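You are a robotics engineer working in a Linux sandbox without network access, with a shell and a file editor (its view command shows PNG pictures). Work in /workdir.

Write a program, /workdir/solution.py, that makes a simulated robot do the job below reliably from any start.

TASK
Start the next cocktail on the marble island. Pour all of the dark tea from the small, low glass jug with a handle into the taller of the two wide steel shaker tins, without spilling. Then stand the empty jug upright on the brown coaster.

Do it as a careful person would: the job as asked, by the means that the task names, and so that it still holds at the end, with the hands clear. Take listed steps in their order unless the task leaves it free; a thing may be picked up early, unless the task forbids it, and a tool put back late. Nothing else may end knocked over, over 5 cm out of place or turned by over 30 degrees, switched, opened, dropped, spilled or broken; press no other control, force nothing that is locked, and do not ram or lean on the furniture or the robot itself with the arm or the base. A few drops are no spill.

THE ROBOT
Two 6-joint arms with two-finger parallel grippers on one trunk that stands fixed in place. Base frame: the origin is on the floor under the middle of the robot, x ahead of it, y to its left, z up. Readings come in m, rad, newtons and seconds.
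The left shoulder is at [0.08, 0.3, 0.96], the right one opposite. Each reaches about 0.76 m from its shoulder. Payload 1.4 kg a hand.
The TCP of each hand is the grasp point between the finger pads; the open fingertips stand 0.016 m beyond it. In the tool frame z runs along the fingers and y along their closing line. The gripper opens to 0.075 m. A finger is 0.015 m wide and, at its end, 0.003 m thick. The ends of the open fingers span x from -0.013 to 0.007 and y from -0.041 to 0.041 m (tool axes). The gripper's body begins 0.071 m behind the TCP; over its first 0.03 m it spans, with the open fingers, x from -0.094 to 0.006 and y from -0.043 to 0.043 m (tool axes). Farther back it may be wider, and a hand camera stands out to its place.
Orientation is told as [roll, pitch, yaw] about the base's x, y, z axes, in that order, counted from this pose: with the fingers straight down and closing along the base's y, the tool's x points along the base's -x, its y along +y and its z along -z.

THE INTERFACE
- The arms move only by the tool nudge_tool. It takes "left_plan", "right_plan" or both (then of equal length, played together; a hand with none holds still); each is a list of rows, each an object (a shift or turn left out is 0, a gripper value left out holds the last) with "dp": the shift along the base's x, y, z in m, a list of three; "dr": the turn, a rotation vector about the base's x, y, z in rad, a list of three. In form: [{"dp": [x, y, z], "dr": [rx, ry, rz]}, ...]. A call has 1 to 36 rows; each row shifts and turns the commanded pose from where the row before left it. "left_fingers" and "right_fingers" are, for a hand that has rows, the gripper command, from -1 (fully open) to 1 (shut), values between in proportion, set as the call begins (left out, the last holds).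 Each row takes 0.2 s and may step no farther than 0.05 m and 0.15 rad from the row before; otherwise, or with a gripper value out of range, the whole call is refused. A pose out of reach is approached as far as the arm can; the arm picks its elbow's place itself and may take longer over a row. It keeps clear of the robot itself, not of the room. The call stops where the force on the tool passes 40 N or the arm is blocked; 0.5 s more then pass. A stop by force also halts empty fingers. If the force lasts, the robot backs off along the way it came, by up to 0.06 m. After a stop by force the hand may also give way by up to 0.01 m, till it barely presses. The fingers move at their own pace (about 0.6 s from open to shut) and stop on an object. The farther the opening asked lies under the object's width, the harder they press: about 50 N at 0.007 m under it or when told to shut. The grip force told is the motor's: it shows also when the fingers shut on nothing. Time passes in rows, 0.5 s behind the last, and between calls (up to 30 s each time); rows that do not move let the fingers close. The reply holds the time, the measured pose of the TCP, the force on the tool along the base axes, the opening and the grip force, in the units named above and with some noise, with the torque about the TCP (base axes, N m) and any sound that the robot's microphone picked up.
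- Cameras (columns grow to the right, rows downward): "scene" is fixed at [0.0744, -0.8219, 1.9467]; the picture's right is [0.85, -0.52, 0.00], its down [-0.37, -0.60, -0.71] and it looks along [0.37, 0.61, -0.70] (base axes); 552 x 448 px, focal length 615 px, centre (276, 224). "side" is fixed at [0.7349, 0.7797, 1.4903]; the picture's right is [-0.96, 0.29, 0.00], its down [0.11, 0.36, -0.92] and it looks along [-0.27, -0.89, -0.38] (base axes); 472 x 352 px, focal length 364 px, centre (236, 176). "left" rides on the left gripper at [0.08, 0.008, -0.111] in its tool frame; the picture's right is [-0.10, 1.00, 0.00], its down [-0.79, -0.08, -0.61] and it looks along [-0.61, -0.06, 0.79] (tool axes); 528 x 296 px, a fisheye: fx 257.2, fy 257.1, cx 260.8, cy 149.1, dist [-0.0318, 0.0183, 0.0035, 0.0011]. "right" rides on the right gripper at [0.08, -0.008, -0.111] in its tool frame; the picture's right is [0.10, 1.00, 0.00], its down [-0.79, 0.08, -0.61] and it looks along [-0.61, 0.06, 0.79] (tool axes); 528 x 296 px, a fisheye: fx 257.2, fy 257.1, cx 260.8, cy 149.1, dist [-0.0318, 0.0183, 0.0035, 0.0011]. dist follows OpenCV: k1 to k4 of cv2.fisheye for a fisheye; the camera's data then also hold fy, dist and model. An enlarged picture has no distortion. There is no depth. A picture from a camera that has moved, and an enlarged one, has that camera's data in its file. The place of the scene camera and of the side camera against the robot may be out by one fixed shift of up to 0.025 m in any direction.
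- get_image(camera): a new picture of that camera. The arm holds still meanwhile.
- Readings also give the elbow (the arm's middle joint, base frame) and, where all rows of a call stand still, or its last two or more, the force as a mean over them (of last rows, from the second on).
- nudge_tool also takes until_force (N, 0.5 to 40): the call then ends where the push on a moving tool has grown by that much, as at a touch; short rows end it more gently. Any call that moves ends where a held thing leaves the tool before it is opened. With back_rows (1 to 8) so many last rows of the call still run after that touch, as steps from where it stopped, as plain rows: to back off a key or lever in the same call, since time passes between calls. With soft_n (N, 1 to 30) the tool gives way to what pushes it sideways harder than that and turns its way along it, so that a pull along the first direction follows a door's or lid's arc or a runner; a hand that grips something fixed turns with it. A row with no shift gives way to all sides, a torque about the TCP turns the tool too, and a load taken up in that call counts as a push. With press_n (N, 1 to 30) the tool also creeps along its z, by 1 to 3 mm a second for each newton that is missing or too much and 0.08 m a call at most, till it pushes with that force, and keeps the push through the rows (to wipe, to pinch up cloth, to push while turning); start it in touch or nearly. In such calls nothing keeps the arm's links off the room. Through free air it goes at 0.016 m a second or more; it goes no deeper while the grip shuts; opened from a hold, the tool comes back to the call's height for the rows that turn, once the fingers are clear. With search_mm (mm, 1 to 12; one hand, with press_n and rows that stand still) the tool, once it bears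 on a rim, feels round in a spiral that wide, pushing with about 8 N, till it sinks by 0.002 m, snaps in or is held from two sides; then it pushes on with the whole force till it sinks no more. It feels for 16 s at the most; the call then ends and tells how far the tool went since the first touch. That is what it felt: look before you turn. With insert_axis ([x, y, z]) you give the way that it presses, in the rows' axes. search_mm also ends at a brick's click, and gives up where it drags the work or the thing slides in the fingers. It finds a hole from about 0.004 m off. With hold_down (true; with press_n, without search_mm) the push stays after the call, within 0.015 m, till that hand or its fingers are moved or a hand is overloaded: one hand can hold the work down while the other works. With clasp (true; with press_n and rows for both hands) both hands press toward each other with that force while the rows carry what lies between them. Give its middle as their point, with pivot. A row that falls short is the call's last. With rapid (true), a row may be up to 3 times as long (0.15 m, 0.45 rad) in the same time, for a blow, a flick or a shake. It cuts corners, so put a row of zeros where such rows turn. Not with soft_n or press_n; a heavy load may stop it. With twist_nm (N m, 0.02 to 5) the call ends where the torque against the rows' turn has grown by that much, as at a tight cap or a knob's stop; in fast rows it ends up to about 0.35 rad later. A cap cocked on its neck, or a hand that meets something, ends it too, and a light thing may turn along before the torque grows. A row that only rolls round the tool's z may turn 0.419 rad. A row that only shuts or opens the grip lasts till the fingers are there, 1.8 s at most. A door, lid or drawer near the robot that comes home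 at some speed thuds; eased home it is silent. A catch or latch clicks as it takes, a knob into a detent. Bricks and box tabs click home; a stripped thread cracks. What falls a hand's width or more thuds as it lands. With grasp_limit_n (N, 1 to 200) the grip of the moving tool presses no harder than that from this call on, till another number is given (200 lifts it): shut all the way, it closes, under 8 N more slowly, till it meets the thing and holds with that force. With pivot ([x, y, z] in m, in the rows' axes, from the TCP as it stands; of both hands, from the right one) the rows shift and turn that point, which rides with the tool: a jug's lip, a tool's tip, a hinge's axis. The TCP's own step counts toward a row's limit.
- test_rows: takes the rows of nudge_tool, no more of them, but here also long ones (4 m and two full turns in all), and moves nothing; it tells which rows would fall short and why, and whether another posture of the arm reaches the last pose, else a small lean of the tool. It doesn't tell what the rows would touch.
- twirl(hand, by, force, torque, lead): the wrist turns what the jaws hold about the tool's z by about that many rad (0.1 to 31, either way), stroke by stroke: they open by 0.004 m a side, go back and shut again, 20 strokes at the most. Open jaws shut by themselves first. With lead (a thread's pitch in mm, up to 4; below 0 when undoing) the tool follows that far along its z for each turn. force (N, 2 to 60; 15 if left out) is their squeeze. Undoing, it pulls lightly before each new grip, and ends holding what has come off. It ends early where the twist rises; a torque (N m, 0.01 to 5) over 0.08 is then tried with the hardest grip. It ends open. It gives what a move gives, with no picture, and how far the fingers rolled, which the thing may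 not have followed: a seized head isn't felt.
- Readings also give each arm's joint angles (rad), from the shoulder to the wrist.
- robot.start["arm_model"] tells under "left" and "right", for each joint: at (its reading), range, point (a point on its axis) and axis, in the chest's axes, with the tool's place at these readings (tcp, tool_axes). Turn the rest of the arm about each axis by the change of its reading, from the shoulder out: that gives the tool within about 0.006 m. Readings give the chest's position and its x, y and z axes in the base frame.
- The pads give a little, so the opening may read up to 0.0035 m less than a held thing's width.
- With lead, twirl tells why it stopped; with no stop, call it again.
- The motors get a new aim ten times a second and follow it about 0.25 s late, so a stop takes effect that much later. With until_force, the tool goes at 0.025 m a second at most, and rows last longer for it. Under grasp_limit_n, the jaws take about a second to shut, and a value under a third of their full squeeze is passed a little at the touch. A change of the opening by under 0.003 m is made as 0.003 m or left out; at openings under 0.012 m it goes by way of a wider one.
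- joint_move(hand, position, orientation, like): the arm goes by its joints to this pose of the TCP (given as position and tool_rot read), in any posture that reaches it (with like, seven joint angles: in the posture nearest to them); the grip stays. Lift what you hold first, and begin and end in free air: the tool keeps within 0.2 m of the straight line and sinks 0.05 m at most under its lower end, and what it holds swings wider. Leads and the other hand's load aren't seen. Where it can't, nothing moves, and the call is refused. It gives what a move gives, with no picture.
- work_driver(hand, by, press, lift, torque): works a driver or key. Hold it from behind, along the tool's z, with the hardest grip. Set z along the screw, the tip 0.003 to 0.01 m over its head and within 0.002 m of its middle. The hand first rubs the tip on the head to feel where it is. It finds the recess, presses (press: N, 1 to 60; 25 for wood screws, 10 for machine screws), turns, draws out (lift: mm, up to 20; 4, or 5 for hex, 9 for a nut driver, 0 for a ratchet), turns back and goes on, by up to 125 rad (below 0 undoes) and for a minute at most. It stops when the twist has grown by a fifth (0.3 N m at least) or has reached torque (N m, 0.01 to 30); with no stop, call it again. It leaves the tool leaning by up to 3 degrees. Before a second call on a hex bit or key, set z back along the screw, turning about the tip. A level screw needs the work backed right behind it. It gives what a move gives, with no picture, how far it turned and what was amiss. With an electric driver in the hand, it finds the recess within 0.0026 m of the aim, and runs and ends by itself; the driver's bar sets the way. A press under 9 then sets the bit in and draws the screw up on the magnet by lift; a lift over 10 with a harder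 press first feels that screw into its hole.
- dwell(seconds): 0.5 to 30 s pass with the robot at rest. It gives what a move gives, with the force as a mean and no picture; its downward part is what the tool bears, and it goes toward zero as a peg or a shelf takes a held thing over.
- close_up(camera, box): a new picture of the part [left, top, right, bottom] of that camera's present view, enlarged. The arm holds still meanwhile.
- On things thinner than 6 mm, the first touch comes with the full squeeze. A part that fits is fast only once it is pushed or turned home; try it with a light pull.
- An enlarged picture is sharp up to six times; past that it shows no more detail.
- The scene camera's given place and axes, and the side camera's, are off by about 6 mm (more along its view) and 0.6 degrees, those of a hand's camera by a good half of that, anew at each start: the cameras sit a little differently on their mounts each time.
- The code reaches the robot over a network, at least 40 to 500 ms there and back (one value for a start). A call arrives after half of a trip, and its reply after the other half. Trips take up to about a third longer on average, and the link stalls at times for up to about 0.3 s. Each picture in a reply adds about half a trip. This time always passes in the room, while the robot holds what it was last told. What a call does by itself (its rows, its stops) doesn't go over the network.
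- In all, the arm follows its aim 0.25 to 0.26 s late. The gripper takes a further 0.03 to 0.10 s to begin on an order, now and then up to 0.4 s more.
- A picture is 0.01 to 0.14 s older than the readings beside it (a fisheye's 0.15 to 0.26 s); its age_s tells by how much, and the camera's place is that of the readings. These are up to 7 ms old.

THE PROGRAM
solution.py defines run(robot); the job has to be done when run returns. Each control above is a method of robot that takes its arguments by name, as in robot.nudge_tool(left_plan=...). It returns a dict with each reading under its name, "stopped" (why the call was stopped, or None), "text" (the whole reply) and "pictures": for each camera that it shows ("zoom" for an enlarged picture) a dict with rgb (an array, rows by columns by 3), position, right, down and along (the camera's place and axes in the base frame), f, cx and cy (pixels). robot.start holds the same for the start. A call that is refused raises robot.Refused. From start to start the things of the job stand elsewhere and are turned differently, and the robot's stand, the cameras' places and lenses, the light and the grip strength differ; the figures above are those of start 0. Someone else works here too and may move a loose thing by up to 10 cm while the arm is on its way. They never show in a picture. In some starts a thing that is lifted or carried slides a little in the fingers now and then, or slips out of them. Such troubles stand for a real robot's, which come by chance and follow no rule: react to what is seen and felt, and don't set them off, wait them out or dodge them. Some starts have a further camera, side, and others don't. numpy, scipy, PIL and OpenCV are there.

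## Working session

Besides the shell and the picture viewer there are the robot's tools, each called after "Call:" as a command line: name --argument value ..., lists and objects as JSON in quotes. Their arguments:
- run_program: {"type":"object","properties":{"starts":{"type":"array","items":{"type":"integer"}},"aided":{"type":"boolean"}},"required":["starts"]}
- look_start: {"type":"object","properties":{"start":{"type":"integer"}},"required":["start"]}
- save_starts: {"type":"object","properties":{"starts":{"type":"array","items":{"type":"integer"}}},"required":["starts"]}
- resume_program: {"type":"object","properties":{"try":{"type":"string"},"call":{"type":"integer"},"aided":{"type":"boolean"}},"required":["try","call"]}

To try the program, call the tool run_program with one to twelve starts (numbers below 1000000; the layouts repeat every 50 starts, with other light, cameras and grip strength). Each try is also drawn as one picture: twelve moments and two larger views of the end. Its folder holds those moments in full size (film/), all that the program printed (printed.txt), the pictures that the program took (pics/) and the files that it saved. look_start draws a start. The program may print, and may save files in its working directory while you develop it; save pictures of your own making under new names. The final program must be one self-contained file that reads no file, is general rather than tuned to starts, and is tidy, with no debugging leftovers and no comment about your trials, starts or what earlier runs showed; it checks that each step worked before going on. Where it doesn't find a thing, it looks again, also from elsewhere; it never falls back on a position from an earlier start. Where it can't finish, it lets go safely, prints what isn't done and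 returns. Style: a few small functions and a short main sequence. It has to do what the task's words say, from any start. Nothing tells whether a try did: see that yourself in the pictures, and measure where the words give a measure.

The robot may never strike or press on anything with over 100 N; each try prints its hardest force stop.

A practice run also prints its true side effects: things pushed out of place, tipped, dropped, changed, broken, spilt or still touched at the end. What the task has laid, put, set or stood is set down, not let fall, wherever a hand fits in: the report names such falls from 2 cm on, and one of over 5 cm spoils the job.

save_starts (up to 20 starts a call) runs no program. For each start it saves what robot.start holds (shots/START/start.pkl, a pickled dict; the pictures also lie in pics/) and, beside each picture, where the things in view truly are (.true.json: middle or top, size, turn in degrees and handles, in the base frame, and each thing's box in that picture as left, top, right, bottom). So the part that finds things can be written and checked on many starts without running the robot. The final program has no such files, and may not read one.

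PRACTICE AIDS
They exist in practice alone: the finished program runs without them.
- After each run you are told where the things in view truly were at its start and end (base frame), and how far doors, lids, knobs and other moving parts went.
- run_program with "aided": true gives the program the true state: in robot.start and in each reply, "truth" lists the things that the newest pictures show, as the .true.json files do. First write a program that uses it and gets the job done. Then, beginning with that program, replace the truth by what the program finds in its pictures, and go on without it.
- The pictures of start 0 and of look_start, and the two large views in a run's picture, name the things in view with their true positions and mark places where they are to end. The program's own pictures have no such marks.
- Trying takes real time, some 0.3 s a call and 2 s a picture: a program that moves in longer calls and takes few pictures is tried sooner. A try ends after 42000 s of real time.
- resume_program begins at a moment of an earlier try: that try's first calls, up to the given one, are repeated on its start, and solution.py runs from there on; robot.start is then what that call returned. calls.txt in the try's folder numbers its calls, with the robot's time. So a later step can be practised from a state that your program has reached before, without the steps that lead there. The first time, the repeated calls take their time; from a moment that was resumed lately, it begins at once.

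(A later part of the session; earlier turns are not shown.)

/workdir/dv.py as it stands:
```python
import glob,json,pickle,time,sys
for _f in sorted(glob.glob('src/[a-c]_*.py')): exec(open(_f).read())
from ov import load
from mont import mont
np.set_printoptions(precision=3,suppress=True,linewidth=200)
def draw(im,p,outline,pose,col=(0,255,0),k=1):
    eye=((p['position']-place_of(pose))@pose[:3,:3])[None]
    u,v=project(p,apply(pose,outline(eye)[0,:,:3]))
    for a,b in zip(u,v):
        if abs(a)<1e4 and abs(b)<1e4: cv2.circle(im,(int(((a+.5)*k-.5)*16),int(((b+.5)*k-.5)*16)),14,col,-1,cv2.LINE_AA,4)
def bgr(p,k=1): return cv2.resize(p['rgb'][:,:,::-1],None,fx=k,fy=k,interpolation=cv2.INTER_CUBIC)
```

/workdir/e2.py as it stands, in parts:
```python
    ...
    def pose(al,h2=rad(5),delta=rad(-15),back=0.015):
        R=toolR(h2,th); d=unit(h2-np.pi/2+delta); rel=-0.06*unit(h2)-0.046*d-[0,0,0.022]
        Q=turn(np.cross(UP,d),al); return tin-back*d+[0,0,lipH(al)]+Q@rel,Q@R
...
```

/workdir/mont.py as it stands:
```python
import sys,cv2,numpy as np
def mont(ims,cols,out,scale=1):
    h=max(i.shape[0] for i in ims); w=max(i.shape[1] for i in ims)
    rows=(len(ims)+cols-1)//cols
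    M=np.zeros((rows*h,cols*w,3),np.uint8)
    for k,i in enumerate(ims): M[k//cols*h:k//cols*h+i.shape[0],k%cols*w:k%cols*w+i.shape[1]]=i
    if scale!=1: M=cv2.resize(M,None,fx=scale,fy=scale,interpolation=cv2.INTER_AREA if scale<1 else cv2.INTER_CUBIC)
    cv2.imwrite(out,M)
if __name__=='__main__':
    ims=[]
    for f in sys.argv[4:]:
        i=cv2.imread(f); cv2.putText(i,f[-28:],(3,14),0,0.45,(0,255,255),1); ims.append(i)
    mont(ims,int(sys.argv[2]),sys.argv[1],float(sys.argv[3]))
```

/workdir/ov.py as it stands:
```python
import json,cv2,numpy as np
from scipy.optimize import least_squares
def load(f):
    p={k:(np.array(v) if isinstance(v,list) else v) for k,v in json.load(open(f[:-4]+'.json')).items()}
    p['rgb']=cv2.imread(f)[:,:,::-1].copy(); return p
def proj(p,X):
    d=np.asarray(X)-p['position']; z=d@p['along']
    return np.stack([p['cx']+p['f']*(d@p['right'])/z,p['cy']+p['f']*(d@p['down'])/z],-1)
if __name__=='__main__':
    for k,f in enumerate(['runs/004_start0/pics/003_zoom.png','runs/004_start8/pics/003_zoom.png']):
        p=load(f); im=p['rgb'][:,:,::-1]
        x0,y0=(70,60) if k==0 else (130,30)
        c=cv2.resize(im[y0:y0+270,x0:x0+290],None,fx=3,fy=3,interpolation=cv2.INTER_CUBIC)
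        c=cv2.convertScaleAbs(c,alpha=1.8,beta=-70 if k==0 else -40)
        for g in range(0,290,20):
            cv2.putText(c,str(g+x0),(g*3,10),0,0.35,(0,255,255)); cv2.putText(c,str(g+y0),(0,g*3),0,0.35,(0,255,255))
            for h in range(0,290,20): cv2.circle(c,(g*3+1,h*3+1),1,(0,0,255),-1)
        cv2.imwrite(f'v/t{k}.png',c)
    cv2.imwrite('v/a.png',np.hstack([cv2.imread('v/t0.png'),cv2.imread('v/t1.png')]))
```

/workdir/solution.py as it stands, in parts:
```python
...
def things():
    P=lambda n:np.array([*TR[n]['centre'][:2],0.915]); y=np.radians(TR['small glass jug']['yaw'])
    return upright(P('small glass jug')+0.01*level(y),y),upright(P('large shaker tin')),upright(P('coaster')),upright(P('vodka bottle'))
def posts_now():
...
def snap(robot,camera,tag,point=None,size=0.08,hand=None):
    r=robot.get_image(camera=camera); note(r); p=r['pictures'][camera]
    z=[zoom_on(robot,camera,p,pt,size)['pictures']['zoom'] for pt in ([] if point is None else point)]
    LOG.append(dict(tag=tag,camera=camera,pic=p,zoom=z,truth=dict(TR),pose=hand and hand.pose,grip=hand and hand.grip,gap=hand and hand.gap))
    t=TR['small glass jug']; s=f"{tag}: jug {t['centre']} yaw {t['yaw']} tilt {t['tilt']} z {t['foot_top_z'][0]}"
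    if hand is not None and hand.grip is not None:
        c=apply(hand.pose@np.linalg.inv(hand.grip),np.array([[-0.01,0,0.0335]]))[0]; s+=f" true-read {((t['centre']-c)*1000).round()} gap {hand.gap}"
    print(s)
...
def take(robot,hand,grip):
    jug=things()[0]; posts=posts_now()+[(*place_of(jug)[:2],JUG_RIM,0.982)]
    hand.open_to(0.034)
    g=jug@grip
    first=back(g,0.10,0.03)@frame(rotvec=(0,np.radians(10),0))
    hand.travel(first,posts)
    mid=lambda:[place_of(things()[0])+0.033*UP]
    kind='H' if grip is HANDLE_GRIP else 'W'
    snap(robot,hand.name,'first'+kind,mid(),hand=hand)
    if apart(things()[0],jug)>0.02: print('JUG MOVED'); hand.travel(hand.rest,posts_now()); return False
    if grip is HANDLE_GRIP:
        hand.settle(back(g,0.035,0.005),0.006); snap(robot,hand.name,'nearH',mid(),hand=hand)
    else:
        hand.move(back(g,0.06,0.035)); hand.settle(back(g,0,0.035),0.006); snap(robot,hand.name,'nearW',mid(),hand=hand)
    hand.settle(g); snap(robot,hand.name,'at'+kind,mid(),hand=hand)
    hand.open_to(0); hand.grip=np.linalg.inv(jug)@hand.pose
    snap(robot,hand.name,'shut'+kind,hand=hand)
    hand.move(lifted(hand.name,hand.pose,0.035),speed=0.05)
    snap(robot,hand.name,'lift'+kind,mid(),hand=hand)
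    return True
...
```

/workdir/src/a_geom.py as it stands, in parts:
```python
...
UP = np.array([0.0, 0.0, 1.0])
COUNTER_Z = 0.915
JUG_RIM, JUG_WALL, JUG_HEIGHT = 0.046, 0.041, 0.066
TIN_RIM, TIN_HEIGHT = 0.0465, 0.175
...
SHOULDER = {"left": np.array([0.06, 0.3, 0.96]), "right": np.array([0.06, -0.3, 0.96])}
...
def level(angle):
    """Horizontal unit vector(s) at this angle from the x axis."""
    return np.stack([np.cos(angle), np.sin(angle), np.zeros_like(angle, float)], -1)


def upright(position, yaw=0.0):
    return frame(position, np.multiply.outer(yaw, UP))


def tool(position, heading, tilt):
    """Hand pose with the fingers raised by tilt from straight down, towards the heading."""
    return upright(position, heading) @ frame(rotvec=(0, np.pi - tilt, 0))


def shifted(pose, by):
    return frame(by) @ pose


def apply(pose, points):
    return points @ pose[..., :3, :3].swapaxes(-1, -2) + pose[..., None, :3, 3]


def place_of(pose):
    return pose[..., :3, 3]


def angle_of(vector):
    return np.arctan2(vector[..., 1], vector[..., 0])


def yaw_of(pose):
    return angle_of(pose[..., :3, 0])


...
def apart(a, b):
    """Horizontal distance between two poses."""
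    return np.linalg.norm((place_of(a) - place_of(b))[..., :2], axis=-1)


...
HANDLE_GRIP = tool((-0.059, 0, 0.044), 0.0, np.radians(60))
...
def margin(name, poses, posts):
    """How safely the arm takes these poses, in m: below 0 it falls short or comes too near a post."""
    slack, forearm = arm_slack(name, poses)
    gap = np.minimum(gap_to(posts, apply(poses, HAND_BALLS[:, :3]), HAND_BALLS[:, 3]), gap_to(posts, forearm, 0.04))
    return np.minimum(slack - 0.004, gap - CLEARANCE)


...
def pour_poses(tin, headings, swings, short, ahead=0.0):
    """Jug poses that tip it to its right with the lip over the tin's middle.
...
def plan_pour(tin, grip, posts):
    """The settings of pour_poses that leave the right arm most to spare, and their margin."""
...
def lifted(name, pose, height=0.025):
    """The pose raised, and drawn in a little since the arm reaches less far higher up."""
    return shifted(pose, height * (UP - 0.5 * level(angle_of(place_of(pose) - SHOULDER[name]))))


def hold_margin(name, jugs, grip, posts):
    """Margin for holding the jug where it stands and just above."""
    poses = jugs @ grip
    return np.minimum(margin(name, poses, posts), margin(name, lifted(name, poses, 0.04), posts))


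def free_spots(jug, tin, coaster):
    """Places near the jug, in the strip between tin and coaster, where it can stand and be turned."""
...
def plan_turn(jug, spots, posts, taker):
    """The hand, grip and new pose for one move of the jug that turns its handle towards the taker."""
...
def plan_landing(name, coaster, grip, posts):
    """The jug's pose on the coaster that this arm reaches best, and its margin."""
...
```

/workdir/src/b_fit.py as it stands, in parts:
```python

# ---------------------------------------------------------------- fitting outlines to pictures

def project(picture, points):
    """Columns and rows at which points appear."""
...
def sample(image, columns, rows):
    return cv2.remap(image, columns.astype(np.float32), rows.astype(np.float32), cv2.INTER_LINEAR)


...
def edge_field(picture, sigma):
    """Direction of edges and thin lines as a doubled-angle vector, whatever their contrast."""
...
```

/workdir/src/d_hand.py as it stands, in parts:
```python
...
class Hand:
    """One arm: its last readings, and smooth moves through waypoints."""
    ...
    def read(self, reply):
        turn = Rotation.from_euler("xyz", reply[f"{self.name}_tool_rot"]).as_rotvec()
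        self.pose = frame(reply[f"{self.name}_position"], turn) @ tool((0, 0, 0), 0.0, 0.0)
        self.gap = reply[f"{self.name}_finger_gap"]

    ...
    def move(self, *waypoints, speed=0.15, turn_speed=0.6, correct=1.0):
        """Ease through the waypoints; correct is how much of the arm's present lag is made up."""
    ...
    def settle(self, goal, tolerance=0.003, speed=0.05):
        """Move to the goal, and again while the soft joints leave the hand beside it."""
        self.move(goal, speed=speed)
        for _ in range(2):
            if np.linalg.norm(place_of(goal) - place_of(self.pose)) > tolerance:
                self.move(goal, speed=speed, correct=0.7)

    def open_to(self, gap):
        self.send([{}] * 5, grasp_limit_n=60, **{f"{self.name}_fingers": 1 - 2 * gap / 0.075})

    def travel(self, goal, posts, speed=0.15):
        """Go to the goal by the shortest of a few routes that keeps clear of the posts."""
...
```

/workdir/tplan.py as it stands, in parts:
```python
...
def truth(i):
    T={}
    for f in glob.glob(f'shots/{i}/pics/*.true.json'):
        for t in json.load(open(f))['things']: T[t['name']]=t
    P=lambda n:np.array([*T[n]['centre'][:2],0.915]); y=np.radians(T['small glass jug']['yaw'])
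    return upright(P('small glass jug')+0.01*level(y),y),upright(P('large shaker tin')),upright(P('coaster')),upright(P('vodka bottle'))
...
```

```bash
cd /workdir && cat > t3.py <<'EOF'
exec(open('dv.py').read())
from tplan import truth
STEP=0.002
def likely_places(picture, colour, radius, height, wr, wa, count=5):
    x,y=np.meshgrid(np.arange(0.33,0.93,STEP),np.arange(-0.55,0.55,STEP),indexing='ij')
    view=sample(picture['rgb'].astype(np.float32),*project(picture,np.dstack([x,y,np.full_like(x,COUNTER_Z+height)])))
    light=view.sum(-1)
    marble=np.median(view[light>0.6*np.percentile(light,90)],0)
    cue=np.clip(colour(*np.log((view+8)/(marble+8)).T).T,0,1)*(light>0)
    dv,du=np.mgrid[-34:35,-34:35]; r=np.hypot(du,dv)*STEP/radius
    disc,around=r<0.9,(r>1.1)&(r<1.35)
    score=cv2.filter2D(cue,-1,disc/disc.sum()-wa*around/around.sum())
    f=edge_field({'rgb':view},1.0); rim=abs(r-1)<0.03; a=2*np.arctan2(dv,du)
    score+=wr*(cv2.filter2D(f[...,0],-1,-np.cos(a)*rim/rim.sum())+cv2.filter2D(f[...,1],-1,-np.sin(a)*rim/rim.sum()))
    peaks=(score==cv2.dilate(score,np.ones((31,31))))&(x>0.4)&(x<0.82)&(abs(y)<0.47)
    order=np.argsort(-score[peaks])[:count]
    return np.stack([x[peaks][order],y[peaks][order]],1),score[peaks][order]
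TH={'jug':(lambda r,g,b:2.5*(b-r),0.039,0.03,0),'tin':(lambda r,g,b:-0.6*g-0.2,TIN_RIM,TIN_HEIGHT,1),'co':(lambda r,g,b:2*(r-b)-0.3,0.05,0.006,2)}
for wr,wa in ((1.5,0.5),(3,0.5),(3,0)):
 for cam in ('scene','side'):
  for n,(col,rad,h,k) in TH.items():
    out=[];errs=[]
    for i in range(40):
        p=load(f'shots/{i}/pics/000_{cam}.png'); T=place_of(truth(i)[k])[:2]
        P,s=likely_places(p,col,rad,h,wr,wa); d=np.linalg.norm(P-T,axis=1); j=d.argmin()
        if d[j]>0.06: out.append(f'{i}:none')
        else:
            errs.append(P[j]-T)
            if j>0: out.append(f'{i}:#{j}')
    errs=np.array(errs)*1000
    print(wr,wa,cam,n,' '.join(out) if cam=='scene' else f"{len(out)} off, none {sum('none' in o for o in out)}",'| sd',errs.std(0).round(),'max',np.linalg.norm(errs,axis=1).max().round())
EOF
python3 t3.py
```

```text
1.5 0.5 scene jug 13:#1 | sd [13. 12.] max 45.0
1.5 0.5 scene tin 15:#1 24:#1 30:#1 39:#1 | sd [12. 11.] max 37.0
1.5 0.5 scene co  | sd [13. 13.] max 41.0
1.5 0.5 side jug 10 off, none 2 | sd [15. 18.] max 56.0
1.5 0.5 side tin 23 off, none 8 | sd [14. 11.] max 37.0
1.5 0.5 side co 0 off, none 0 | sd [16. 14.] max 42.0
3 0.5 scene jug 13:#1 39:#1 | sd [14. 13.] max 51.0
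3 0.5 scene tin 30:#1 39:#2 | sd [12. 11.] max 37.0
3 0.5 scene co  | sd [13. 13.] max 41.0
3 0.5 side jug 12 off, none 2 | sd [15. 17.] max 51.0
3 0.5 side tin 11 off, none 3 | sd [15. 12.] max 44.0
3 0.5 side co 0 off, none 0 | sd [16. 15.] max 44.0
3 0 scene jug 13:#1 39:#1 | sd [14. 13.] max 51.0
3 0 scene tin 39:#2 | sd [12. 11.] max 37.0
3 0 scene co  | sd [13. 13.] max 41.0
3 0 side jug 13 off, none 2 | sd [14. 16.] max 51.0
3 0 side tin 13 off, none 4 | sd [16. 11.] max 44.0
3 0 side co 0 off, none 0 | sd [16. 15.] max 44.0
```

```bash
cd /workdir
cat > collect_main.py <<'EOF'

import pickle
LOG=[]
def zoom_on(robot,camera,picture,point,size):
    u,v=project(picture,point); h=picture['f']*size/np.linalg.norm(point-picture['position']); H,W=picture['rgb'].shape[:2]
    if not (0<u<W and 0<v<H): return None
    box=[int(np.clip(u-h,0,W-20)),int(np.clip(v-h,0,H-20)),int(np.clip(u+h,20,W)),int(np.clip(v+h,20,H))]
    return robot.close_up(camera=camera,box=box)['pictures']['zoom']
TR={}
def note(r):
    for t in r['truth']: TR[t['name']]=t
def things():
    P=lambda n:np.array([*TR[n]['centre'][:2],0.915]); y=np.radians(TR['small glass jug']['yaw'])
    return upright(P('small glass jug')+0.01*level(y),y),upright(P('large shaker tin')),upright(P('coaster'))
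def posts_now():
    return [(*place_of(things()[1])[:2],TIN_RIM,1.09)]
def snap(robot,camera,tag,what=(),hand=None):
    r=robot.get_image(camera=camera); note(r); p=r['pictures'][camera]
    jug,tin,co=things(); P={'jug':place_of(jug)+0.033*UP,'wide':place_of(jug)+0.033*UP+[0.03,-0.04,0],'tin':place_of(tin)+0.1*UP,'mouth':place_of(tin)+0.16*UP,'co':place_of(co)}
    if hand is not None and hand.grip is not None: P['held']=apply(hand.pose@np.linalg.inv(hand.grip),0.033*UP[None])[0]
    z={k:zoom_on(robot,camera,p,P[k],s) for k,s in what}
    LOG.append(dict(tag=tag,camera=camera,pic=p,zoom=z,truth=dict(TR),pose=hand and hand.pose,grip=hand and hand.grip,gap=hand and hand.gap))
    t=TR['small glass jug']; s=f"{tag}: jug {t['centre']} yaw {t['yaw']} tilt {t['tilt']} z {t['foot_top_z'][0]}"
    if hand is not None and hand.grip is not None:
        c=apply(hand.pose@np.linalg.inv(hand.grip),np.array([[-0.01,0,0.0335]]))[0]; s+=f" true-read {((t['centre']-c)*1000).round()} gap {hand.gap}"
    say(s)
TEXT=[]
def say(*a): TEXT.append(' '.join(map(str,a)))
def back(pose,by,up=0):
    return shifted(pose,up*UP-by*level(angle_of(pose[:3,2])))
def lookout(name):
    heading=-np.sign(SHOULDER[name][1])*np.radians(25)
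    return tool(SHOULDER[name]+0.37*level(heading)+0.155*UP,heading,np.radians(40))
class Lost(Exception): pass
def held(hand):
    if hand.gap<0.003: print('LOST',TR['small glass jug']); hand.grip=None; raise Lost
def take(robot,hand,grip):
    jug,tin,_=things(); posts=posts_now()+[(*place_of(jug)[:2],JUG_RIM,0.982)]
    hand.open_to(0.034)
    g=jug@grip; kind='H' if grip is HANDLE_GRIP else 'W'
    hand.travel(back(g,0.07 if kind=='H' else 0.095,0.04),posts)
    snap(robot,hand.name,'near'+kind,[('jug',0.09)],hand=hand)
    if apart(things()[0],jug)>0.02: print('JUG MOVED'); hand.travel(hand.rest,posts_now()); return False
    if kind=='W': hand.move(back(g,0.05,0.04)); hand.settle(back(g,0,0.035),0.006)
    else: hand.settle(back(g,0.025,0.008),0.006); snap(robot,hand.name,'closeH',[('jug',0.08)],hand=hand)
    hand.settle(g); snap(robot,hand.name,'at'+kind,[('jug',0.08)],hand=hand)
    hand.open_to(0); hand.grip=np.linalg.inv(jug)@hand.pose
    z=hand.pose[2,3]; hand.move(lifted(hand.name,hand.pose,0.06),speed=0.05); say('  rose',round(1000*(hand.pose[2,3]-z)))
    snap(robot,hand.name,'lift'+kind,[('held',0.08)],hand=hand); held(hand)
    return True
def put(robot,hand,jug,handle):
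    g=jug@hand.grip
    hand.travel(lifted(hand.name,g,0.035),posts_now(),speed=0.08); held(hand)
    hand.settle(shifted(g,0.015*UP),0.004)
    snap(robot,hand.name,'over',[('held',0.09)] if handle else [],hand=hand)
    hand.move(shifted(g,-0.018*UP),speed=0.03)
    say('  down',(1000*(place_of(hand.pose)-place_of(g))).round())
    snap(robot,hand.name,'down',hand=hand)
    hand.move(hand.pose,correct=0.4); say('  eased',(1000*(place_of(hand.pose)-place_of(g))).round())
    hand.open_to(0.034); hand.grip=None; say('  open',(1000*(place_of(hand.pose)-place_of(g))).round())
    hand.move(*([back(hand.pose,0.06,0.03)] if handle else [back(hand.pose,0,0.045),back(hand.pose,0.09,0.055)]),speed=0.06)
    snap(robot,hand.name,'off',[('jug',0.09)] if handle else [],hand=hand)
    hand.travel(hand.rest,posts_now())
def survey(robot,tag,hands):
    full=tag=='survey'
    snap(robot,'scene',tag,[('jug',0.09)]+([('tin',0.13),('co',0.08)] if full else [('wide',0.18)] if tag in('empty','end') else []))
    if 'side' in robot.start['pictures']: snap(robot,'side',tag,[('jug',0.09)]+([('tin',0.13)] if full else []))
    for h in hands:
        h.move(lookout(h.name)); snap(robot,h.name,'look_'+tag,[('jug',0.11)]+([('tin',0.14),('co',0.1)] if full else []),hand=h)
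        if h is not hands[-1]: h.move(h.rest)
def job(robot):
    note(robot.start); H={n:Hand(robot,n) for n in SHOULDER}; right=H['right']
    for h in H.values(): h.move(h.rest); h.open_to(0.034)
    survey(robot,'survey',[H['left'],right])
    for k in range(6):
        jug,tin,co=things()
        if hold_margin('right',jug,HANDLE_GRIP,posts_now())>0.004:
            if take(robot,right,HANDLE_GRIP): break
            continue
        n,g,goal=plan_turn(jug,free_spots(jug,tin,co),posts_now(),'right'); say('turn',n,place_of(goal),np.degrees(yaw_of(goal)))
        if n!='right': right.move(right.rest)
        if take(robot,H[n],g): put(robot,H[n],goal,g is HANDLE_GRIP)
        survey(robot,'turned',[right])
    start=jug; tin=things()[1]
    opt,m=plan_pour(tin,right.grip,posts_now()); P=pour_poses(tin,*opt)@right.grip
    beside=shifted(P[0],0.09*level(yaw_of(P[0]@np.linalg.inv(right.grip))+np.radians(115)))
    right.travel(beside,posts_now(),speed=0.08); held(right)
    snap(robot,'right','beside',[('mouth',0.1),('held',0.08)],hand=right)
    if apart(tin,things()[1])>0.02: print('TIN MOVED')
    tin=things()[1]; opt,m=plan_pour(tin,right.grip,posts_now()); say('pour',opt,m); P=pour_poses(tin,*opt,ahead=AHEAD)@right.grip
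    right.move(P[0],P[1],speed=0.06,turn_speed=0.3); right.settle(P[2],0.005)
    snap(robot,'right','ready',[('mouth',0.08),('held',0.08)],hand=right)
    c=apply(right.pose@np.linalg.inv(right.grip),np.array([[-0.01,0,0.0335]]))[0]
    P=shifted(P,c-TR['small glass jug']['centre']); right.settle(P[2],0.005)
    for a,b in ((3,10),(10,13)):
        say('  ok',right.move(*P[a:b],turn_speed=0.22,correct=0.5),(1000*(place_of(right.pose)-place_of(P[b-1]))).round())
        snap(robot,'right',f'pour{b}',hand=right)
    robot.dwell(seconds=3); snap(robot,'right','drained',[('held',0.08)],hand=right)
    say('  ok',right.move(*P[11::-1],turn_speed=0.5,correct=0.0)); right.travel(beside,posts_now()); snap(robot,'right','after',[('held',0.08)],hand=right); held(right)
    hand=right; land,m=plan_landing('right',things()[2],right.grip,posts_now())
    if m<0:
        s=place_of(start); spot=upright(s,0.0); say('handover',s,hold_margin('right',spot,right.grip,posts_now()),hold_margin('left',spot,HANDLE_GRIP,posts_now()))
        put(robot,right,spot,True); hand=H['left']
        for k in range(4):
            survey(robot,'empty',[hand]); jug,tin,co=things()
            if hold_margin('left',jug,HANDLE_GRIP,posts_now())>0.002:
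                if take(robot,hand,HANDLE_GRIP): break
                continue
            n,g,goal=plan_turn(jug,free_spots(jug,tin,co),posts_now(),'left'); say('turn',n,place_of(goal),np.degrees(yaw_of(goal)))
            if n!='left': hand.move(hand.rest)
            if take(robot,H[n],g): put(robot,H[n],goal,g is HANDLE_GRIP)
        land,m=plan_landing('left',things()[2],hand.grip,posts_now())
    co=things()[2]
    hand.travel(back(land@hand.grip,0.07,0.05),posts_now()); snap(robot,hand.name,'coaster',[('co',0.09),('held',0.08)],hand=hand); held(hand)
    if apart(co,things()[2])>0.02: print('COASTER MOVED')
    land,m=plan_landing(hand.name,things()[2],hand.grip,posts_now())
    put(robot,hand,land,True); survey(robot,'end',[])
AHEAD=0.0
def run(robot):
    try: job(robot)
    except (Trouble,Lost) as e: print('TROUBLE',e)
    finally: pickle.dump(LOG,open('log.pkl','wb')); open('text.txt','w').write('\n'.join(TEXT))
EOF
cat src/a_geom.py src/b_fit.py src/d_hand.py collect_main.py > solution.py; python3 -c "
exec(open('solution.py').read())
for n in SHOULDER: print(place_of(lookout(n)),margin(n,lookout(n),[]))"
```

```text
[0.39533388 0.14363124 1.115     ] 0.04397109082871893
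[ 0.39533388 -0.14363124  1.115     ] 0.04397109082871893
```

Call:
run_program --starts '[1,2,3,4,5,6]' --aided true

```text
start 1: the program ran to its end; ended at 33 s after 36 calls; force stops 0; side effects: tea jug is still touched; picture: runs/009_start1/film.png
truly, at the start (base frame, m): small glass jug middle [0.574, -0.041, 0.948], turned 59.0 degrees; large shaker tin middle [0.566, -0.288, 1.003], turned -56.0 degrees; coaster middle [0.531, 0.189, 0.918], turned 145.0 degrees; vodka bottle middle [0.68, 0.243, 1.067], turned 82.0 degrees; tall cocktail glass middle [0.65, -0.523, 0.994], turned 90.0 degrees; ice cube middle [0.635, -0.517, 1.054], turned 71.0 degrees; wooden cork stopper middle [0.68, 0.243, 1.219], turned 82.0 degrees; long bar spoon middle [0.807, 0.073, 0.921], turned -175.0 degrees; measuring jug middle [0.78, 0.51, 0.987], turned 150.0 degrees; ice cube middle [0.665, -0.514, 1.055], turned -56.0 degrees
truly, at the end (base frame, m): small glass jug middle [0.545, -0.053, 0.975], turned 58.0 degrees; large shaker tin middle [0.566, -0.288, 1.003], turned -56.0 degrees; coaster middle [0.531, 0.189, 0.918], turned 145.0 degrees; small shaker tin middle [0.796, -0.087, 0.977], turned 90.0 degrees; black napkin middle [0.778, 0.026, 0.917], its own corners [[0.871, -0.04, 0.916], [0.872, -0.034, 0.917], [0.864, -0.036, 0.918], [0.864, -0.034, 0.919]], 26% lying open; long bar spoon middle [0.807, 0.073, 0.921], turned -175.0 degrees; island barware drawer middle [0.748, -0.075, 0.763], slid to 0.0 (shut 0.0, open 0.4); wide glass lid middle [0.809, 0.016, 0.935], turned 90.0 degrees; sugar syrup cup middle [0.841, -0.244, 0.965], turned 90.0 degrees; steel jigger middle [0.814, 0.122, 0.976], turned 90.0 degrees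; vodka bottle middle [0.68, 0.243, 1.067], turned 82.0 degrees; blueberry middle [0.902, -0.078, 0.932], turned 165.0 degrees; blueberry middle [0.903, -0.091, 0.929], turned -41.0 degrees; blueberry middle [0.913, -0.101, 0.927], turned 85.0 degrees; blueberry middle [0.914, -0.114, 0.929], turned 9.0 degrees; blueberry middle [0.922, -0.091, 0.93], turned 149.0 degrees
truly, parts that move: island barware drawer slides from 0 (shut) to 400 (open) mm: 0 at the start, 0 to 0 on the way, 0 at the end
TROUBLE the right arm has no clear way

start 2: the program ran to its end; ended at 164 s after 145 calls; force stops 0; side effects: none; picture: runs/009_start2/film.png
truly, at the start (base frame, m): small glass jug middle [0.652, -0.06, 0.948], turned 163.0 degrees; large shaker tin middle [0.687, -0.225, 1.003], turned -7.0 degrees; coaster middle [0.569, 0.15, 0.918], turned 170.0 degrees; vodka bottle middle [0.73, 0.293, 1.067], turned 82.0 degrees; tall cocktail glass middle [0.7, -0.473, 0.994], turned 90.0 degrees; ice cube middle [0.685, -0.467, 1.054], turned 71.0 degrees; ice cube middle [0.715, -0.464, 1.055], turned -56.0 degrees; tall cocktail glass middle [0.696, -0.572, 0.994], turned 90.0 degrees
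truly, at the end (base frame, m): small glass jug middle [0.566, 0.147, 0.954], turned 41.0 degrees; large shaker tin middle [0.687, -0.225, 1.003], turned -7.0 degrees; coaster middle [0.569, 0.15, 0.918], turned 170.0 degrees
truly, parts that move: island barware drawer slides from 0 (shut) to 400 (open) mm: 0 at the start, 0 to 0 on the way, 0 at the end

start 3: the program ran to its end; ended at 43 s after 38 calls; force stops 0; side effects: none; picture: runs/009_start3/film.png
truly, at the start (base frame, m): small glass jug middle [0.554, -0.018, 0.948], turned 43.0 degrees; large shaker tin middle [0.567, -0.2, 1.003], turned 87.0 degrees; coaster middle [0.55, 0.249, 0.918], turned -46.0 degrees; vodka bottle middle [0.68, 0.293, 1.067], turned 82.0 degrees; tall cocktail glass middle [0.65, -0.473, 0.994], turned 90.0 degrees; tall cocktail glass middle [0.646, -0.572, 0.994], turned 90.0 degrees; long bar spoon middle [0.807, 0.123, 0.921], turned -175.0 degrees; wooden cork stopper middle [0.68, 0.293, 1.219], turned 82.0 degrees; steel jigger middle [0.814, 0.172, 0.976], turned 90.0 degrees; black napkin middle [0.778, 0.076, 0.917], its own corners [[0.871, 0.01, 0.916], [0.872, 0.016, 0.917], [0.864, 0.014, 0.918], [0.864, 0.016, 0.919]], 26% lying open
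truly, at the end (base frame, m): small glass jug middle [0.527, -0.068, 0.948], turned 11.0 degrees; large shaker tin middle [0.567, -0.2, 1.003], turned 87.0 degrees; coaster middle [0.55, 0.249, 0.918], turned -46.0 degrees; small shaker tin middle [0.796, -0.037, 0.977], turned 90.0 degrees; black napkin middle [0.778, 0.076, 0.917], its own corners [[0.871, 0.01, 0.916], [0.872, 0.016, 0.917], [0.864, 0.014, 0.918], [0.864, 0.016, 0.919]], 26% lying open; long bar spoon middle [0.807, 0.123, 0.921], turned -175.0 degrees; wide glass lid middle [0.809, 0.066, 0.935], turned 90.0 degrees; sugar syrup cup middle [0.841, -0.194, 0.965], turned 90.0 degrees; island barware drawer middle [0.748, -0.025, 0.763], slid to 0.0 (shut 0.0, open 0.4); steel jigger middle [0.814, 0.172, 0.976], turned 90.0 degrees; vodka bottle middle [0.68, 0.293, 1.067], turned 82.0 degrees; blueberry middle [0.902, -0.028, 0.932], turned 165.0 degrees; wooden cork stopper middle [0.68, 0.293, 1.219], turned 82.0 degrees; blueberry middle [0.918, -0.005, 0.929], turned 53.0 degrees; blueberry middle [0.922, -0.041, 0.93], turned 149.0 degrees; tall cocktail glass middle [0.65, -0.473, 0.994], turned 90.0 degrees
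truly, parts that move: island barware drawer slides from 0 (shut) to 400 (open) mm: 0 at the start, 0 to 0 on the way, 0 at the end
TROUBLE the right arm did not get where it was sent

start 4: the program ran to its end; ended at 166 s after 148 calls; force stops 0; side effects: none; picture: runs/009_start4/film.png
truly, at the start (base frame, m): small glass jug middle [0.568, 0.073, 0.948], turned 94.0 degrees; large shaker tin middle [0.635, -0.063, 1.003], turned -163.0 degrees; coaster middle [0.573, 0.27, 0.918], turned -18.0 degrees; tall cocktail glass middle [0.65, -0.373, 0.994], turned 90.0 degrees; ice cube middle [0.635, -0.367, 1.054], turned 71.0 degrees; tall cocktail glass middle [0.646, -0.472, 0.994], turned 90.0 degrees; ice cube middle [0.665, -0.364, 1.055], turned -56.0 degrees; vodka bottle middle [0.68, 0.393, 1.067], turned 82.0 degrees; ice cube middle [0.636, -0.465, 1.055], turned 70.0 degrees; ice cube middle [0.661, -0.473, 1.057], turned -94.0 degrees; long bar spoon middle [0.807, 0.223, 0.921], turned -175.0 degrees; black napkin middle [0.778, 0.176, 0.917], its own corners [[0.871, 0.11, 0.916], [0.872, 0.116, 0.917], [0.864, 0.114, 0.918], [0.864, 0.116, 0.919]], 26% lying open; steel jigger middle [0.814, 0.272, 0.976], turned 90.0 degrees; lime wedge middle [0.808, -0.391, 0.95], turned -130.0 degrees; chamomile tea cup middle [0.607, -0.678, 0.943], turned 90.0 degrees; island barware drawer middle [0.748, 0.075, 0.763], slid to 0.0 (shut 0.0, open 0.4)
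truly, at the end (base frame, m): small glass jug middle [0.577, 0.274, 0.954], turned -2.0 degrees; large shaker tin middle [0.635, -0.063, 1.003], turned -163.0 degrees; coaster middle [0.573, 0.271, 0.918], turned -18.0 degrees; ice cube middle [0.635, -0.367, 1.054], turned 71.0 degrees; tall cocktail glass middle [0.65, -0.373, 0.994], turned 90.0 degrees; ice cube middle [0.636, -0.465, 1.055], turned 70.0 degrees; ice cube middle [0.665, -0.364, 1.055], turned -56.0 degrees; tall cocktail glass middle [0.646, -0.472, 0.994], turned 90.0 degrees; vodka bottle middle [0.68, 0.393, 1.067], turned 82.0 degrees
truly, parts that move: island barware drawer slides from 0 (shut) to 400 (open) mm: 0 at the start, 0 to 0 on the way, 0 at the end

start 5: the program ran to its end; ended at 86 s after 66 calls; force stops 0; side effects: none; picture: runs/009_start5/film.png
truly, at the start (base frame, m): small glass jug middle [0.638, 0.004, 0.948], turned 90.0 degrees; large shaker tin middle [0.609, -0.142, 1.003], turned -156.0 degrees; coaster middle [0.536, 0.23, 0.918], turned 30.0 degrees; vodka bottle middle [0.68, 0.293, 1.067], turned 82.0 degrees; tall cocktail glass middle [0.65, -0.473, 0.994], turned 90.0 degrees; ice cube middle [0.635, -0.467, 1.054], turned 71.0 degrees; ice cube middle [0.665, -0.464, 1.055], turned -56.0 degrees; tall cocktail glass middle [0.646, -0.572, 0.994], turned 90.0 degrees; long bar spoon middle [0.807, 0.123, 0.921], turned -175.0 degrees; wooden cork stopper middle [0.68, 0.293, 1.219], turned 82.0 degrees; steel jigger middle [0.814, 0.172, 0.976], turned 90.0 degrees; black napkin middle [0.778, 0.076, 0.917], its own corners [[0.871, 0.01, 0.916], [0.872, 0.016, 0.917], [0.864, 0.014, 0.918], [0.864, 0.016, 0.919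]], 26% lying open
truly, at the end (base frame, m): small glass jug middle [0.552, 0.013, 0.948], turned 58.0 degrees; large shaker tin middle [0.609, -0.142, 1.003], turned -156.0 degrees; coaster middle [0.536, 0.23, 0.918], turned 30.0 degrees; small shaker tin middle [0.796, -0.037, 0.977], turned 90.0 degrees; black napkin middle [0.778, 0.076, 0.917], its own corners [[0.871, 0.01, 0.916], [0.872, 0.016, 0.917], [0.864, 0.014, 0.918], [0.864, 0.016, 0.919]], 26% lying open; long bar spoon middle [0.807, 0.123, 0.921], turned -175.0 degrees; wide glass lid middle [0.809, 0.066, 0.935], turned 90.0 degrees; island barware drawer middle [0.748, -0.025, 0.763], slid to 0.0 (shut 0.0, open 0.4); steel jigger middle [0.814, 0.172, 0.976], turned 90.0 degrees; vodka bottle middle [0.68, 0.293, 1.067], turned 82.0 degrees; sugar syrup cup middle [0.841, -0.194, 0.965], turned 90.0 degrees; blueberry middle [0.902, -0.028, 0.932], turned 165.0 degrees; blueberry middle [0.903, -0.041, 0.929], turned -41.0 degrees; blueberry middle [0.913, -0.051, 0.927], turned 85.0 degrees; blueberry middle [0.914, -0.02, 0.927], turned -133.0 degrees; blueberry middle [0.914, -0.064, 0.929], turned 9.0 degrees
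truly, parts that move: island barware drawer slides from 0 (shut) to 400 (open) mm: 0 at the start, 0 to 0 on the way, 0 at the end
LOST {'name': 'small glass jug', 'centre': [0.552, 0.013, 0.948], 'size': [0.12, 0.092, 0.067], 'yaw': 58.0, 'tilt': 0, 'foot_top_z': [0.915, 0.982]}
TROUBLE

start 6: the program ran to its end; ended at 171 s after 117 calls; force stops 0; side effects: none; picture: runs/009_start6/film.png
truly, at the start (base frame, m): small glass jug middle [0.615, 0.058, 0.948], turned -18.0 degrees; large shaker tin middle [0.679, -0.126, 1.003], turned -9.0 degrees; coaster middle [0.612, 0.206, 0.918], turned -178.0 degrees; tall cocktail glass middle [0.7, -0.423, 0.994], turned 90.0 degrees; ice cube middle [0.685, -0.417, 1.054], turned 71.0 degrees; vodka bottle middle [0.73, 0.343, 1.067], turned 82.0 degrees; ice cube middle [0.715, -0.414, 1.055], turned -56.0 degrees; tall cocktail glass middle [0.696, -0.522, 0.994], turned 90.0 degrees; ice cube middle [0.686, -0.515, 1.055], turned 70.0 degrees; long bar spoon middle [0.857, 0.173, 0.921], turned -175.0 degrees
truly, at the end (base frame, m): small glass jug middle [0.611, 0.203, 0.954], turned 40.0 degrees; large shaker tin middle [0.679, -0.126, 1.003], turned -9.0 degrees; coaster middle [0.612, 0.206, 0.918], turned -178.0 degrees
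truly, parts that move: island barware drawer slides from 0 (shut) to 400 (open) mm: 0 at the start, 0 to 0 on the way, 0 at the end
```

```bash
cd /workdir && for s in 1 3 5; do echo "== $s"; cut -c1-130 runs/009_start$s/text.txt | grep -v survey; echo; done; echo == 4; cut -c1-130 runs/009_start4/text.txt | grep -v -e survey -e 'turned' -e empty -e near -e close
```

```text
== 1
nearH: jug [0.574, -0.041, 0.948] yaw 59.0 tilt 0 z 0.915
closeH: jug [0.574, -0.041, 0.948] yaw 59.0 tilt 0 z 0.915
atH: jug [0.574, -0.041, 0.948] yaw 59.0 tilt 0 z 0.915
  rose 31
liftH: jug [0.545, -0.053, 0.975] yaw 58.0 tilt 6 z 0.935 true-read [ 2.  1. -1.] gap 0.0064

== 3
nearH: jug [0.554, -0.018, 0.948] yaw 43.0 tilt 0 z 0.915
closeH: jug [0.554, -0.018, 0.948] yaw 43.0 tilt 0 z 0.915
atH: jug [0.554, -0.018, 0.948] yaw 43.0 tilt 0 z 0.915
  rose 29
liftH: jug [0.526, -0.04, 0.951] yaw 44.0 tilt 4 z 0.913 true-read [  4.  -3. -23.] gap 0.0065

== 5
turn right [0.566 0.014 0.915] 42.0
nearW: jug [0.638, 0.004, 0.948] yaw 90.0 tilt 0 z 0.915
atW: jug [0.638, 0.004, 0.948] yaw 90.0 tilt 0 z 0.915
  rose 18
liftW: jug [0.601, -0.011, 0.952] yaw 87.0 tilt 14 z 0.902 true-read [ -3.   7. -15.] gap 0.004
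over: jug [0.561, 0.019, 0.952] yaw 40.0 tilt 15 z 0.901 true-read [  2.  10. -15.] gap 0.004
  down [ 6.  6. 17.]
down: jug [0.57, 0.023, 0.952] yaw 41.0 tilt 18 z 0.9 true-read [  3.   8. -11.] gap 0.004
  eased [ 7.  6. 19.]
  open [ 6.  7. 19.]
off: jug [0.579, 0.029, 0.948] yaw 58.0 tilt 0 z 0.915
turned: jug [0.579, 0.029, 0.948] yaw 58.0 tilt 0 z 0.915
turned: jug [0.579, 0.029, 0.948] yaw 58.0 tilt 0 z 0.915
look_turned: jug [0.579, 0.029, 0.948] yaw 58.0 tilt 0 z 0.915
nearH: jug [0.579, 0.029, 0.948] yaw 58.0 tilt 0 z 0.915
closeH: jug [0.579, 0.029, 0.948] yaw 58.0 tilt 0 z 0.915
atH: jug [0.579, 0.029, 0.948] yaw 58.0 tilt 0 z 0.915
  rose 47
liftH: jug [0.552, 0.013, 0.948] yaw 58.0 tilt 0 z 0.915 true-read [ -4.  -3. -47.] gap 0.0

== 4
turn left [0.56730244 0.08297564 0.915     ] 48.00000000000001
atW: jug [0.568, 0.073, 0.948] yaw 94.0 tilt 0 z 0.915
  rose 40
liftW: jug [0.523, 0.09, 0.975] yaw 75.0 tilt 16 z 0.922 true-read [ -8.  -1. -10.] gap 0.0054
over: jug [0.559, 0.077, 0.96] yaw 32.0 tilt 17 z 0.909 true-read [-1.  0. -6.] gap 0.0044
  down [ 9. -2.  8.]
down: jug [0.571, 0.073, 0.952] yaw 34.0 tilt 18 z 0.901 true-read [-0.  1. -5.] gap 0.0044
  eased [ 9. -2.  8.]
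  open [ 9. -1.  8.]
off: jug [0.581, 0.075, 0.948] yaw 52.0 tilt 0 z 0.915
atH: jug [0.581, 0.075, 0.948] yaw 52.0 tilt 0 z 0.915
  rose 21
liftH: jug [0.549, 0.054, 0.964] yaw 54.0 tilt 7 z 0.922 true-read [ 0.  1. -1.] gap 0.0063
beside: jug [0.538, 0.032, 1.152] yaw 26.0 tilt 4 z 1.115 true-read [1. 0. 1.] gap 0.0063
pour ((np.float64(0.39095687751234676), np.float64(-0.21990836068566855)), (np.float64(-0.3490658503988659), np.float64(-0.0872664
ready: jug [0.62, -0.017, 1.146] yaw 17.0 tilt 20 z 1.093 true-read [ 2. -1. -2.] gap 0.0063
  ok True [ 0.  0. 35.]
pour10: jug [0.637, -0.044, 1.182] yaw -21.0 tilt 88 z 1.126 true-read [  6. -11. -13.] gap 0.0061
  ok True [ 3.  1. 19.]
pour13: jug [0.636, -0.065, 1.17] yaw -27.0 tilt 117 z 1.112 true-read [  8.  -8. -18.] gap 0.0061
drained: jug [0.636, -0.065, 1.17] yaw -27.0 tilt 117 z 1.112 true-read [  8.  -8. -18.] gap 0.0061
  ok True
after: jug [0.54, 0.031, 1.13] yaw 24.0 tilt 4 z 1.092 true-read [ 3. -2. -0.] gap 0.0061
handover [0.58715661 0.08288011 0.915     ] 0.04137811194635943 0.08723751819035597
over: jug [0.579, 0.082, 0.969] yaw 0.0 tilt 3 z 0.931 true-read [ 3. -2.  2.] gap 0.0061
  down [ 3.  5. -3.]
down: jug [0.583, 0.086, 0.949] yaw 0.0 tilt 3 z 0.912 true-read [ 3. -1.  2.] gap 0.0061
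  eased [ 3.  5. -3.]
  open [ 5.  7. -1.]
off: jug [0.586, 0.086, 0.948] yaw 1.0 tilt 0 z 0.915
atH: jug [0.586, 0.086, 0.948] yaw 1.0 tilt 0 z 0.915
  rose 39
liftH: jug [0.557, 0.101, 0.984] yaw 2.0 tilt 4 z 0.946 true-read [ 0. -0. -1.] gap 0.0065
coaster: jug [0.496, 0.27, 1.02] yaw -2.0 tilt 1 z 0.985 true-read [1. 0. 4.] gap 0.0065
over: jug [0.563, 0.271, 0.974] yaw -3.0 tilt 2 z 0.938 true-read [ 2. -0.  3.] gap 0.0065
  down [ 8.  0. -5.]
down: jug [0.573, 0.272, 0.956] yaw -3.0 tilt 3 z 0.917 true-read [1. 1. 4.] gap 0.0065
  eased [10.  0. -5.]
  open [12.  1. -1.]
off: jug [0.577, 0.274, 0.954] yaw -2.0 tilt 0 z 0.921
end: jug [0.577, 0.274, 0.954] yaw -2.0 tilt 0 z 0.921
end: jug [0.577, 0.274, 0.954] yaw -2.0 tilt 0 z 0.921
```

```bash
cd /workdir && cat > t2.py <<'EOF'
exec(open('dv.py').read())
ims=[]
for s,tags in ((1,('atH','liftH')),(3,('atH','liftH')),(5,('atH','liftH','atW','liftW'))):
  L=pickle.load(open(f'runs/009_start{s}/log.pkl','rb'))
  for e in L:
    if e['tag'] in tags:
        z=list(e['zoom'].values())[0]
        im=bgr(z,400/z['rgb'].shape[1])[::-1,::-1].copy()
        cv2.putText(im,f"{s} {e['tag']} {e['gap']}",(3,14),0,0.45,(0,255,255),1); ims.append(im)
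mont(ims,4,'v/a.png')
EOF
python3 t2.py; tail -8 runs/009_start3/calls.txt; tail -5 runs/009_start5/calls.txt
```

```text
31 34.6 s nudge_tool
32 34.8 s get_image
33 35.2 s close_up
34 37.2 s nudge_tool
35 40.0 s nudge_tool
36 40.2 s get_image
37 40.6 s close_up
38 43.3 s nudge_tool
62 80.2 s close_up
63 82.3 s nudge_tool
64 85.3 s nudge_tool
65 85.5 s get_image
66 85.9 s close_up
```

View /workdir/v/a.png

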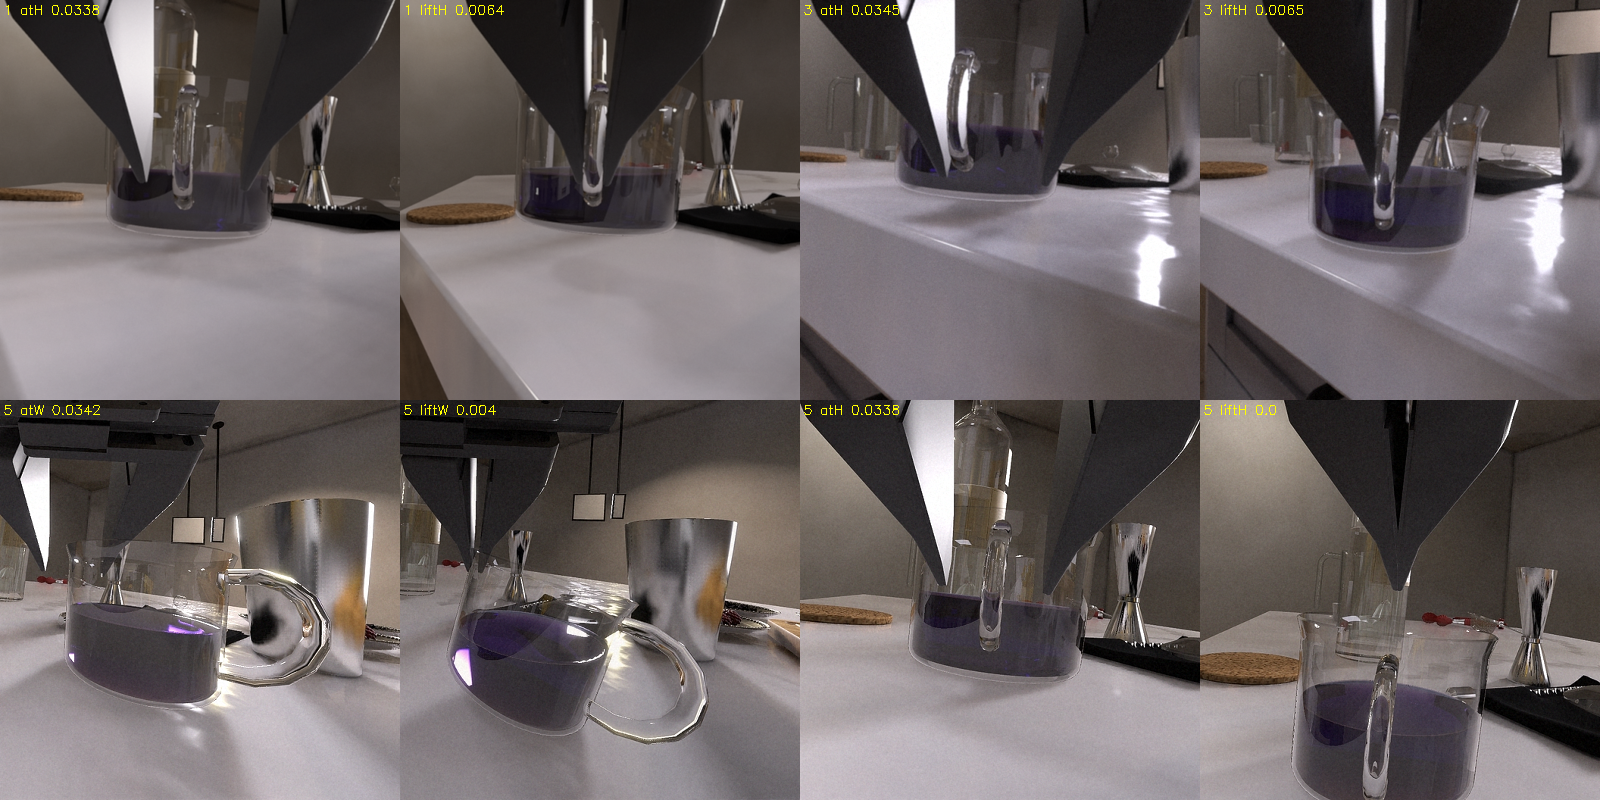

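```bash
cd /workdir && cat > e1.py <<'EOF'
def run(robot):
    r=robot.get_image(camera='scene'); note(r)
    r=robot.dwell(seconds=0.5); robot.start.update({k:v for k,v in r.items() if k!='pictures'})
    h=Hand(robot,'right')
    for k in range(4):
        r=robot.nudge_tool(right_plan=[{}]*5,right_fingers=1,grasp_limit_n=60); h.read(r); note(robot.get_image(camera='right')); z0=h.pose[2,3]; g=h.pose
        print('shut',r['right_finger_gap'],r['right_finger_force'],TR['small glass jug']['centre'])
        for j in range(3):
            r=robot.nudge_tool(right_plan=[{'dp':[0,0,0.004]}]*5); h.read(r); note(robot.get_image(camera='right')); t=TR['small glass jug']
            print('  ',round(1000*(h.pose[2,3]-z0)),r['right_finger_gap'],r['right_finger_force'],r['right_wrist_force'],t['centre'],t['tilt'],r['stopped'])
        h.aim=h.pose; h.move(shifted(g,-0.015*UP),speed=0.04); h.open_to(0.034); note(robot.get_image(camera='right'))
        h.settle(back(things()[0]@HANDLE_GRIP,0.02,0.005)); h.settle(things()[0]@HANDLE_GRIP)
EOF
cat src/a_geom.py src/b_fit.py src/d_hand.py collect_main.py e1.py > solution.py
```

```text
(no output)
```

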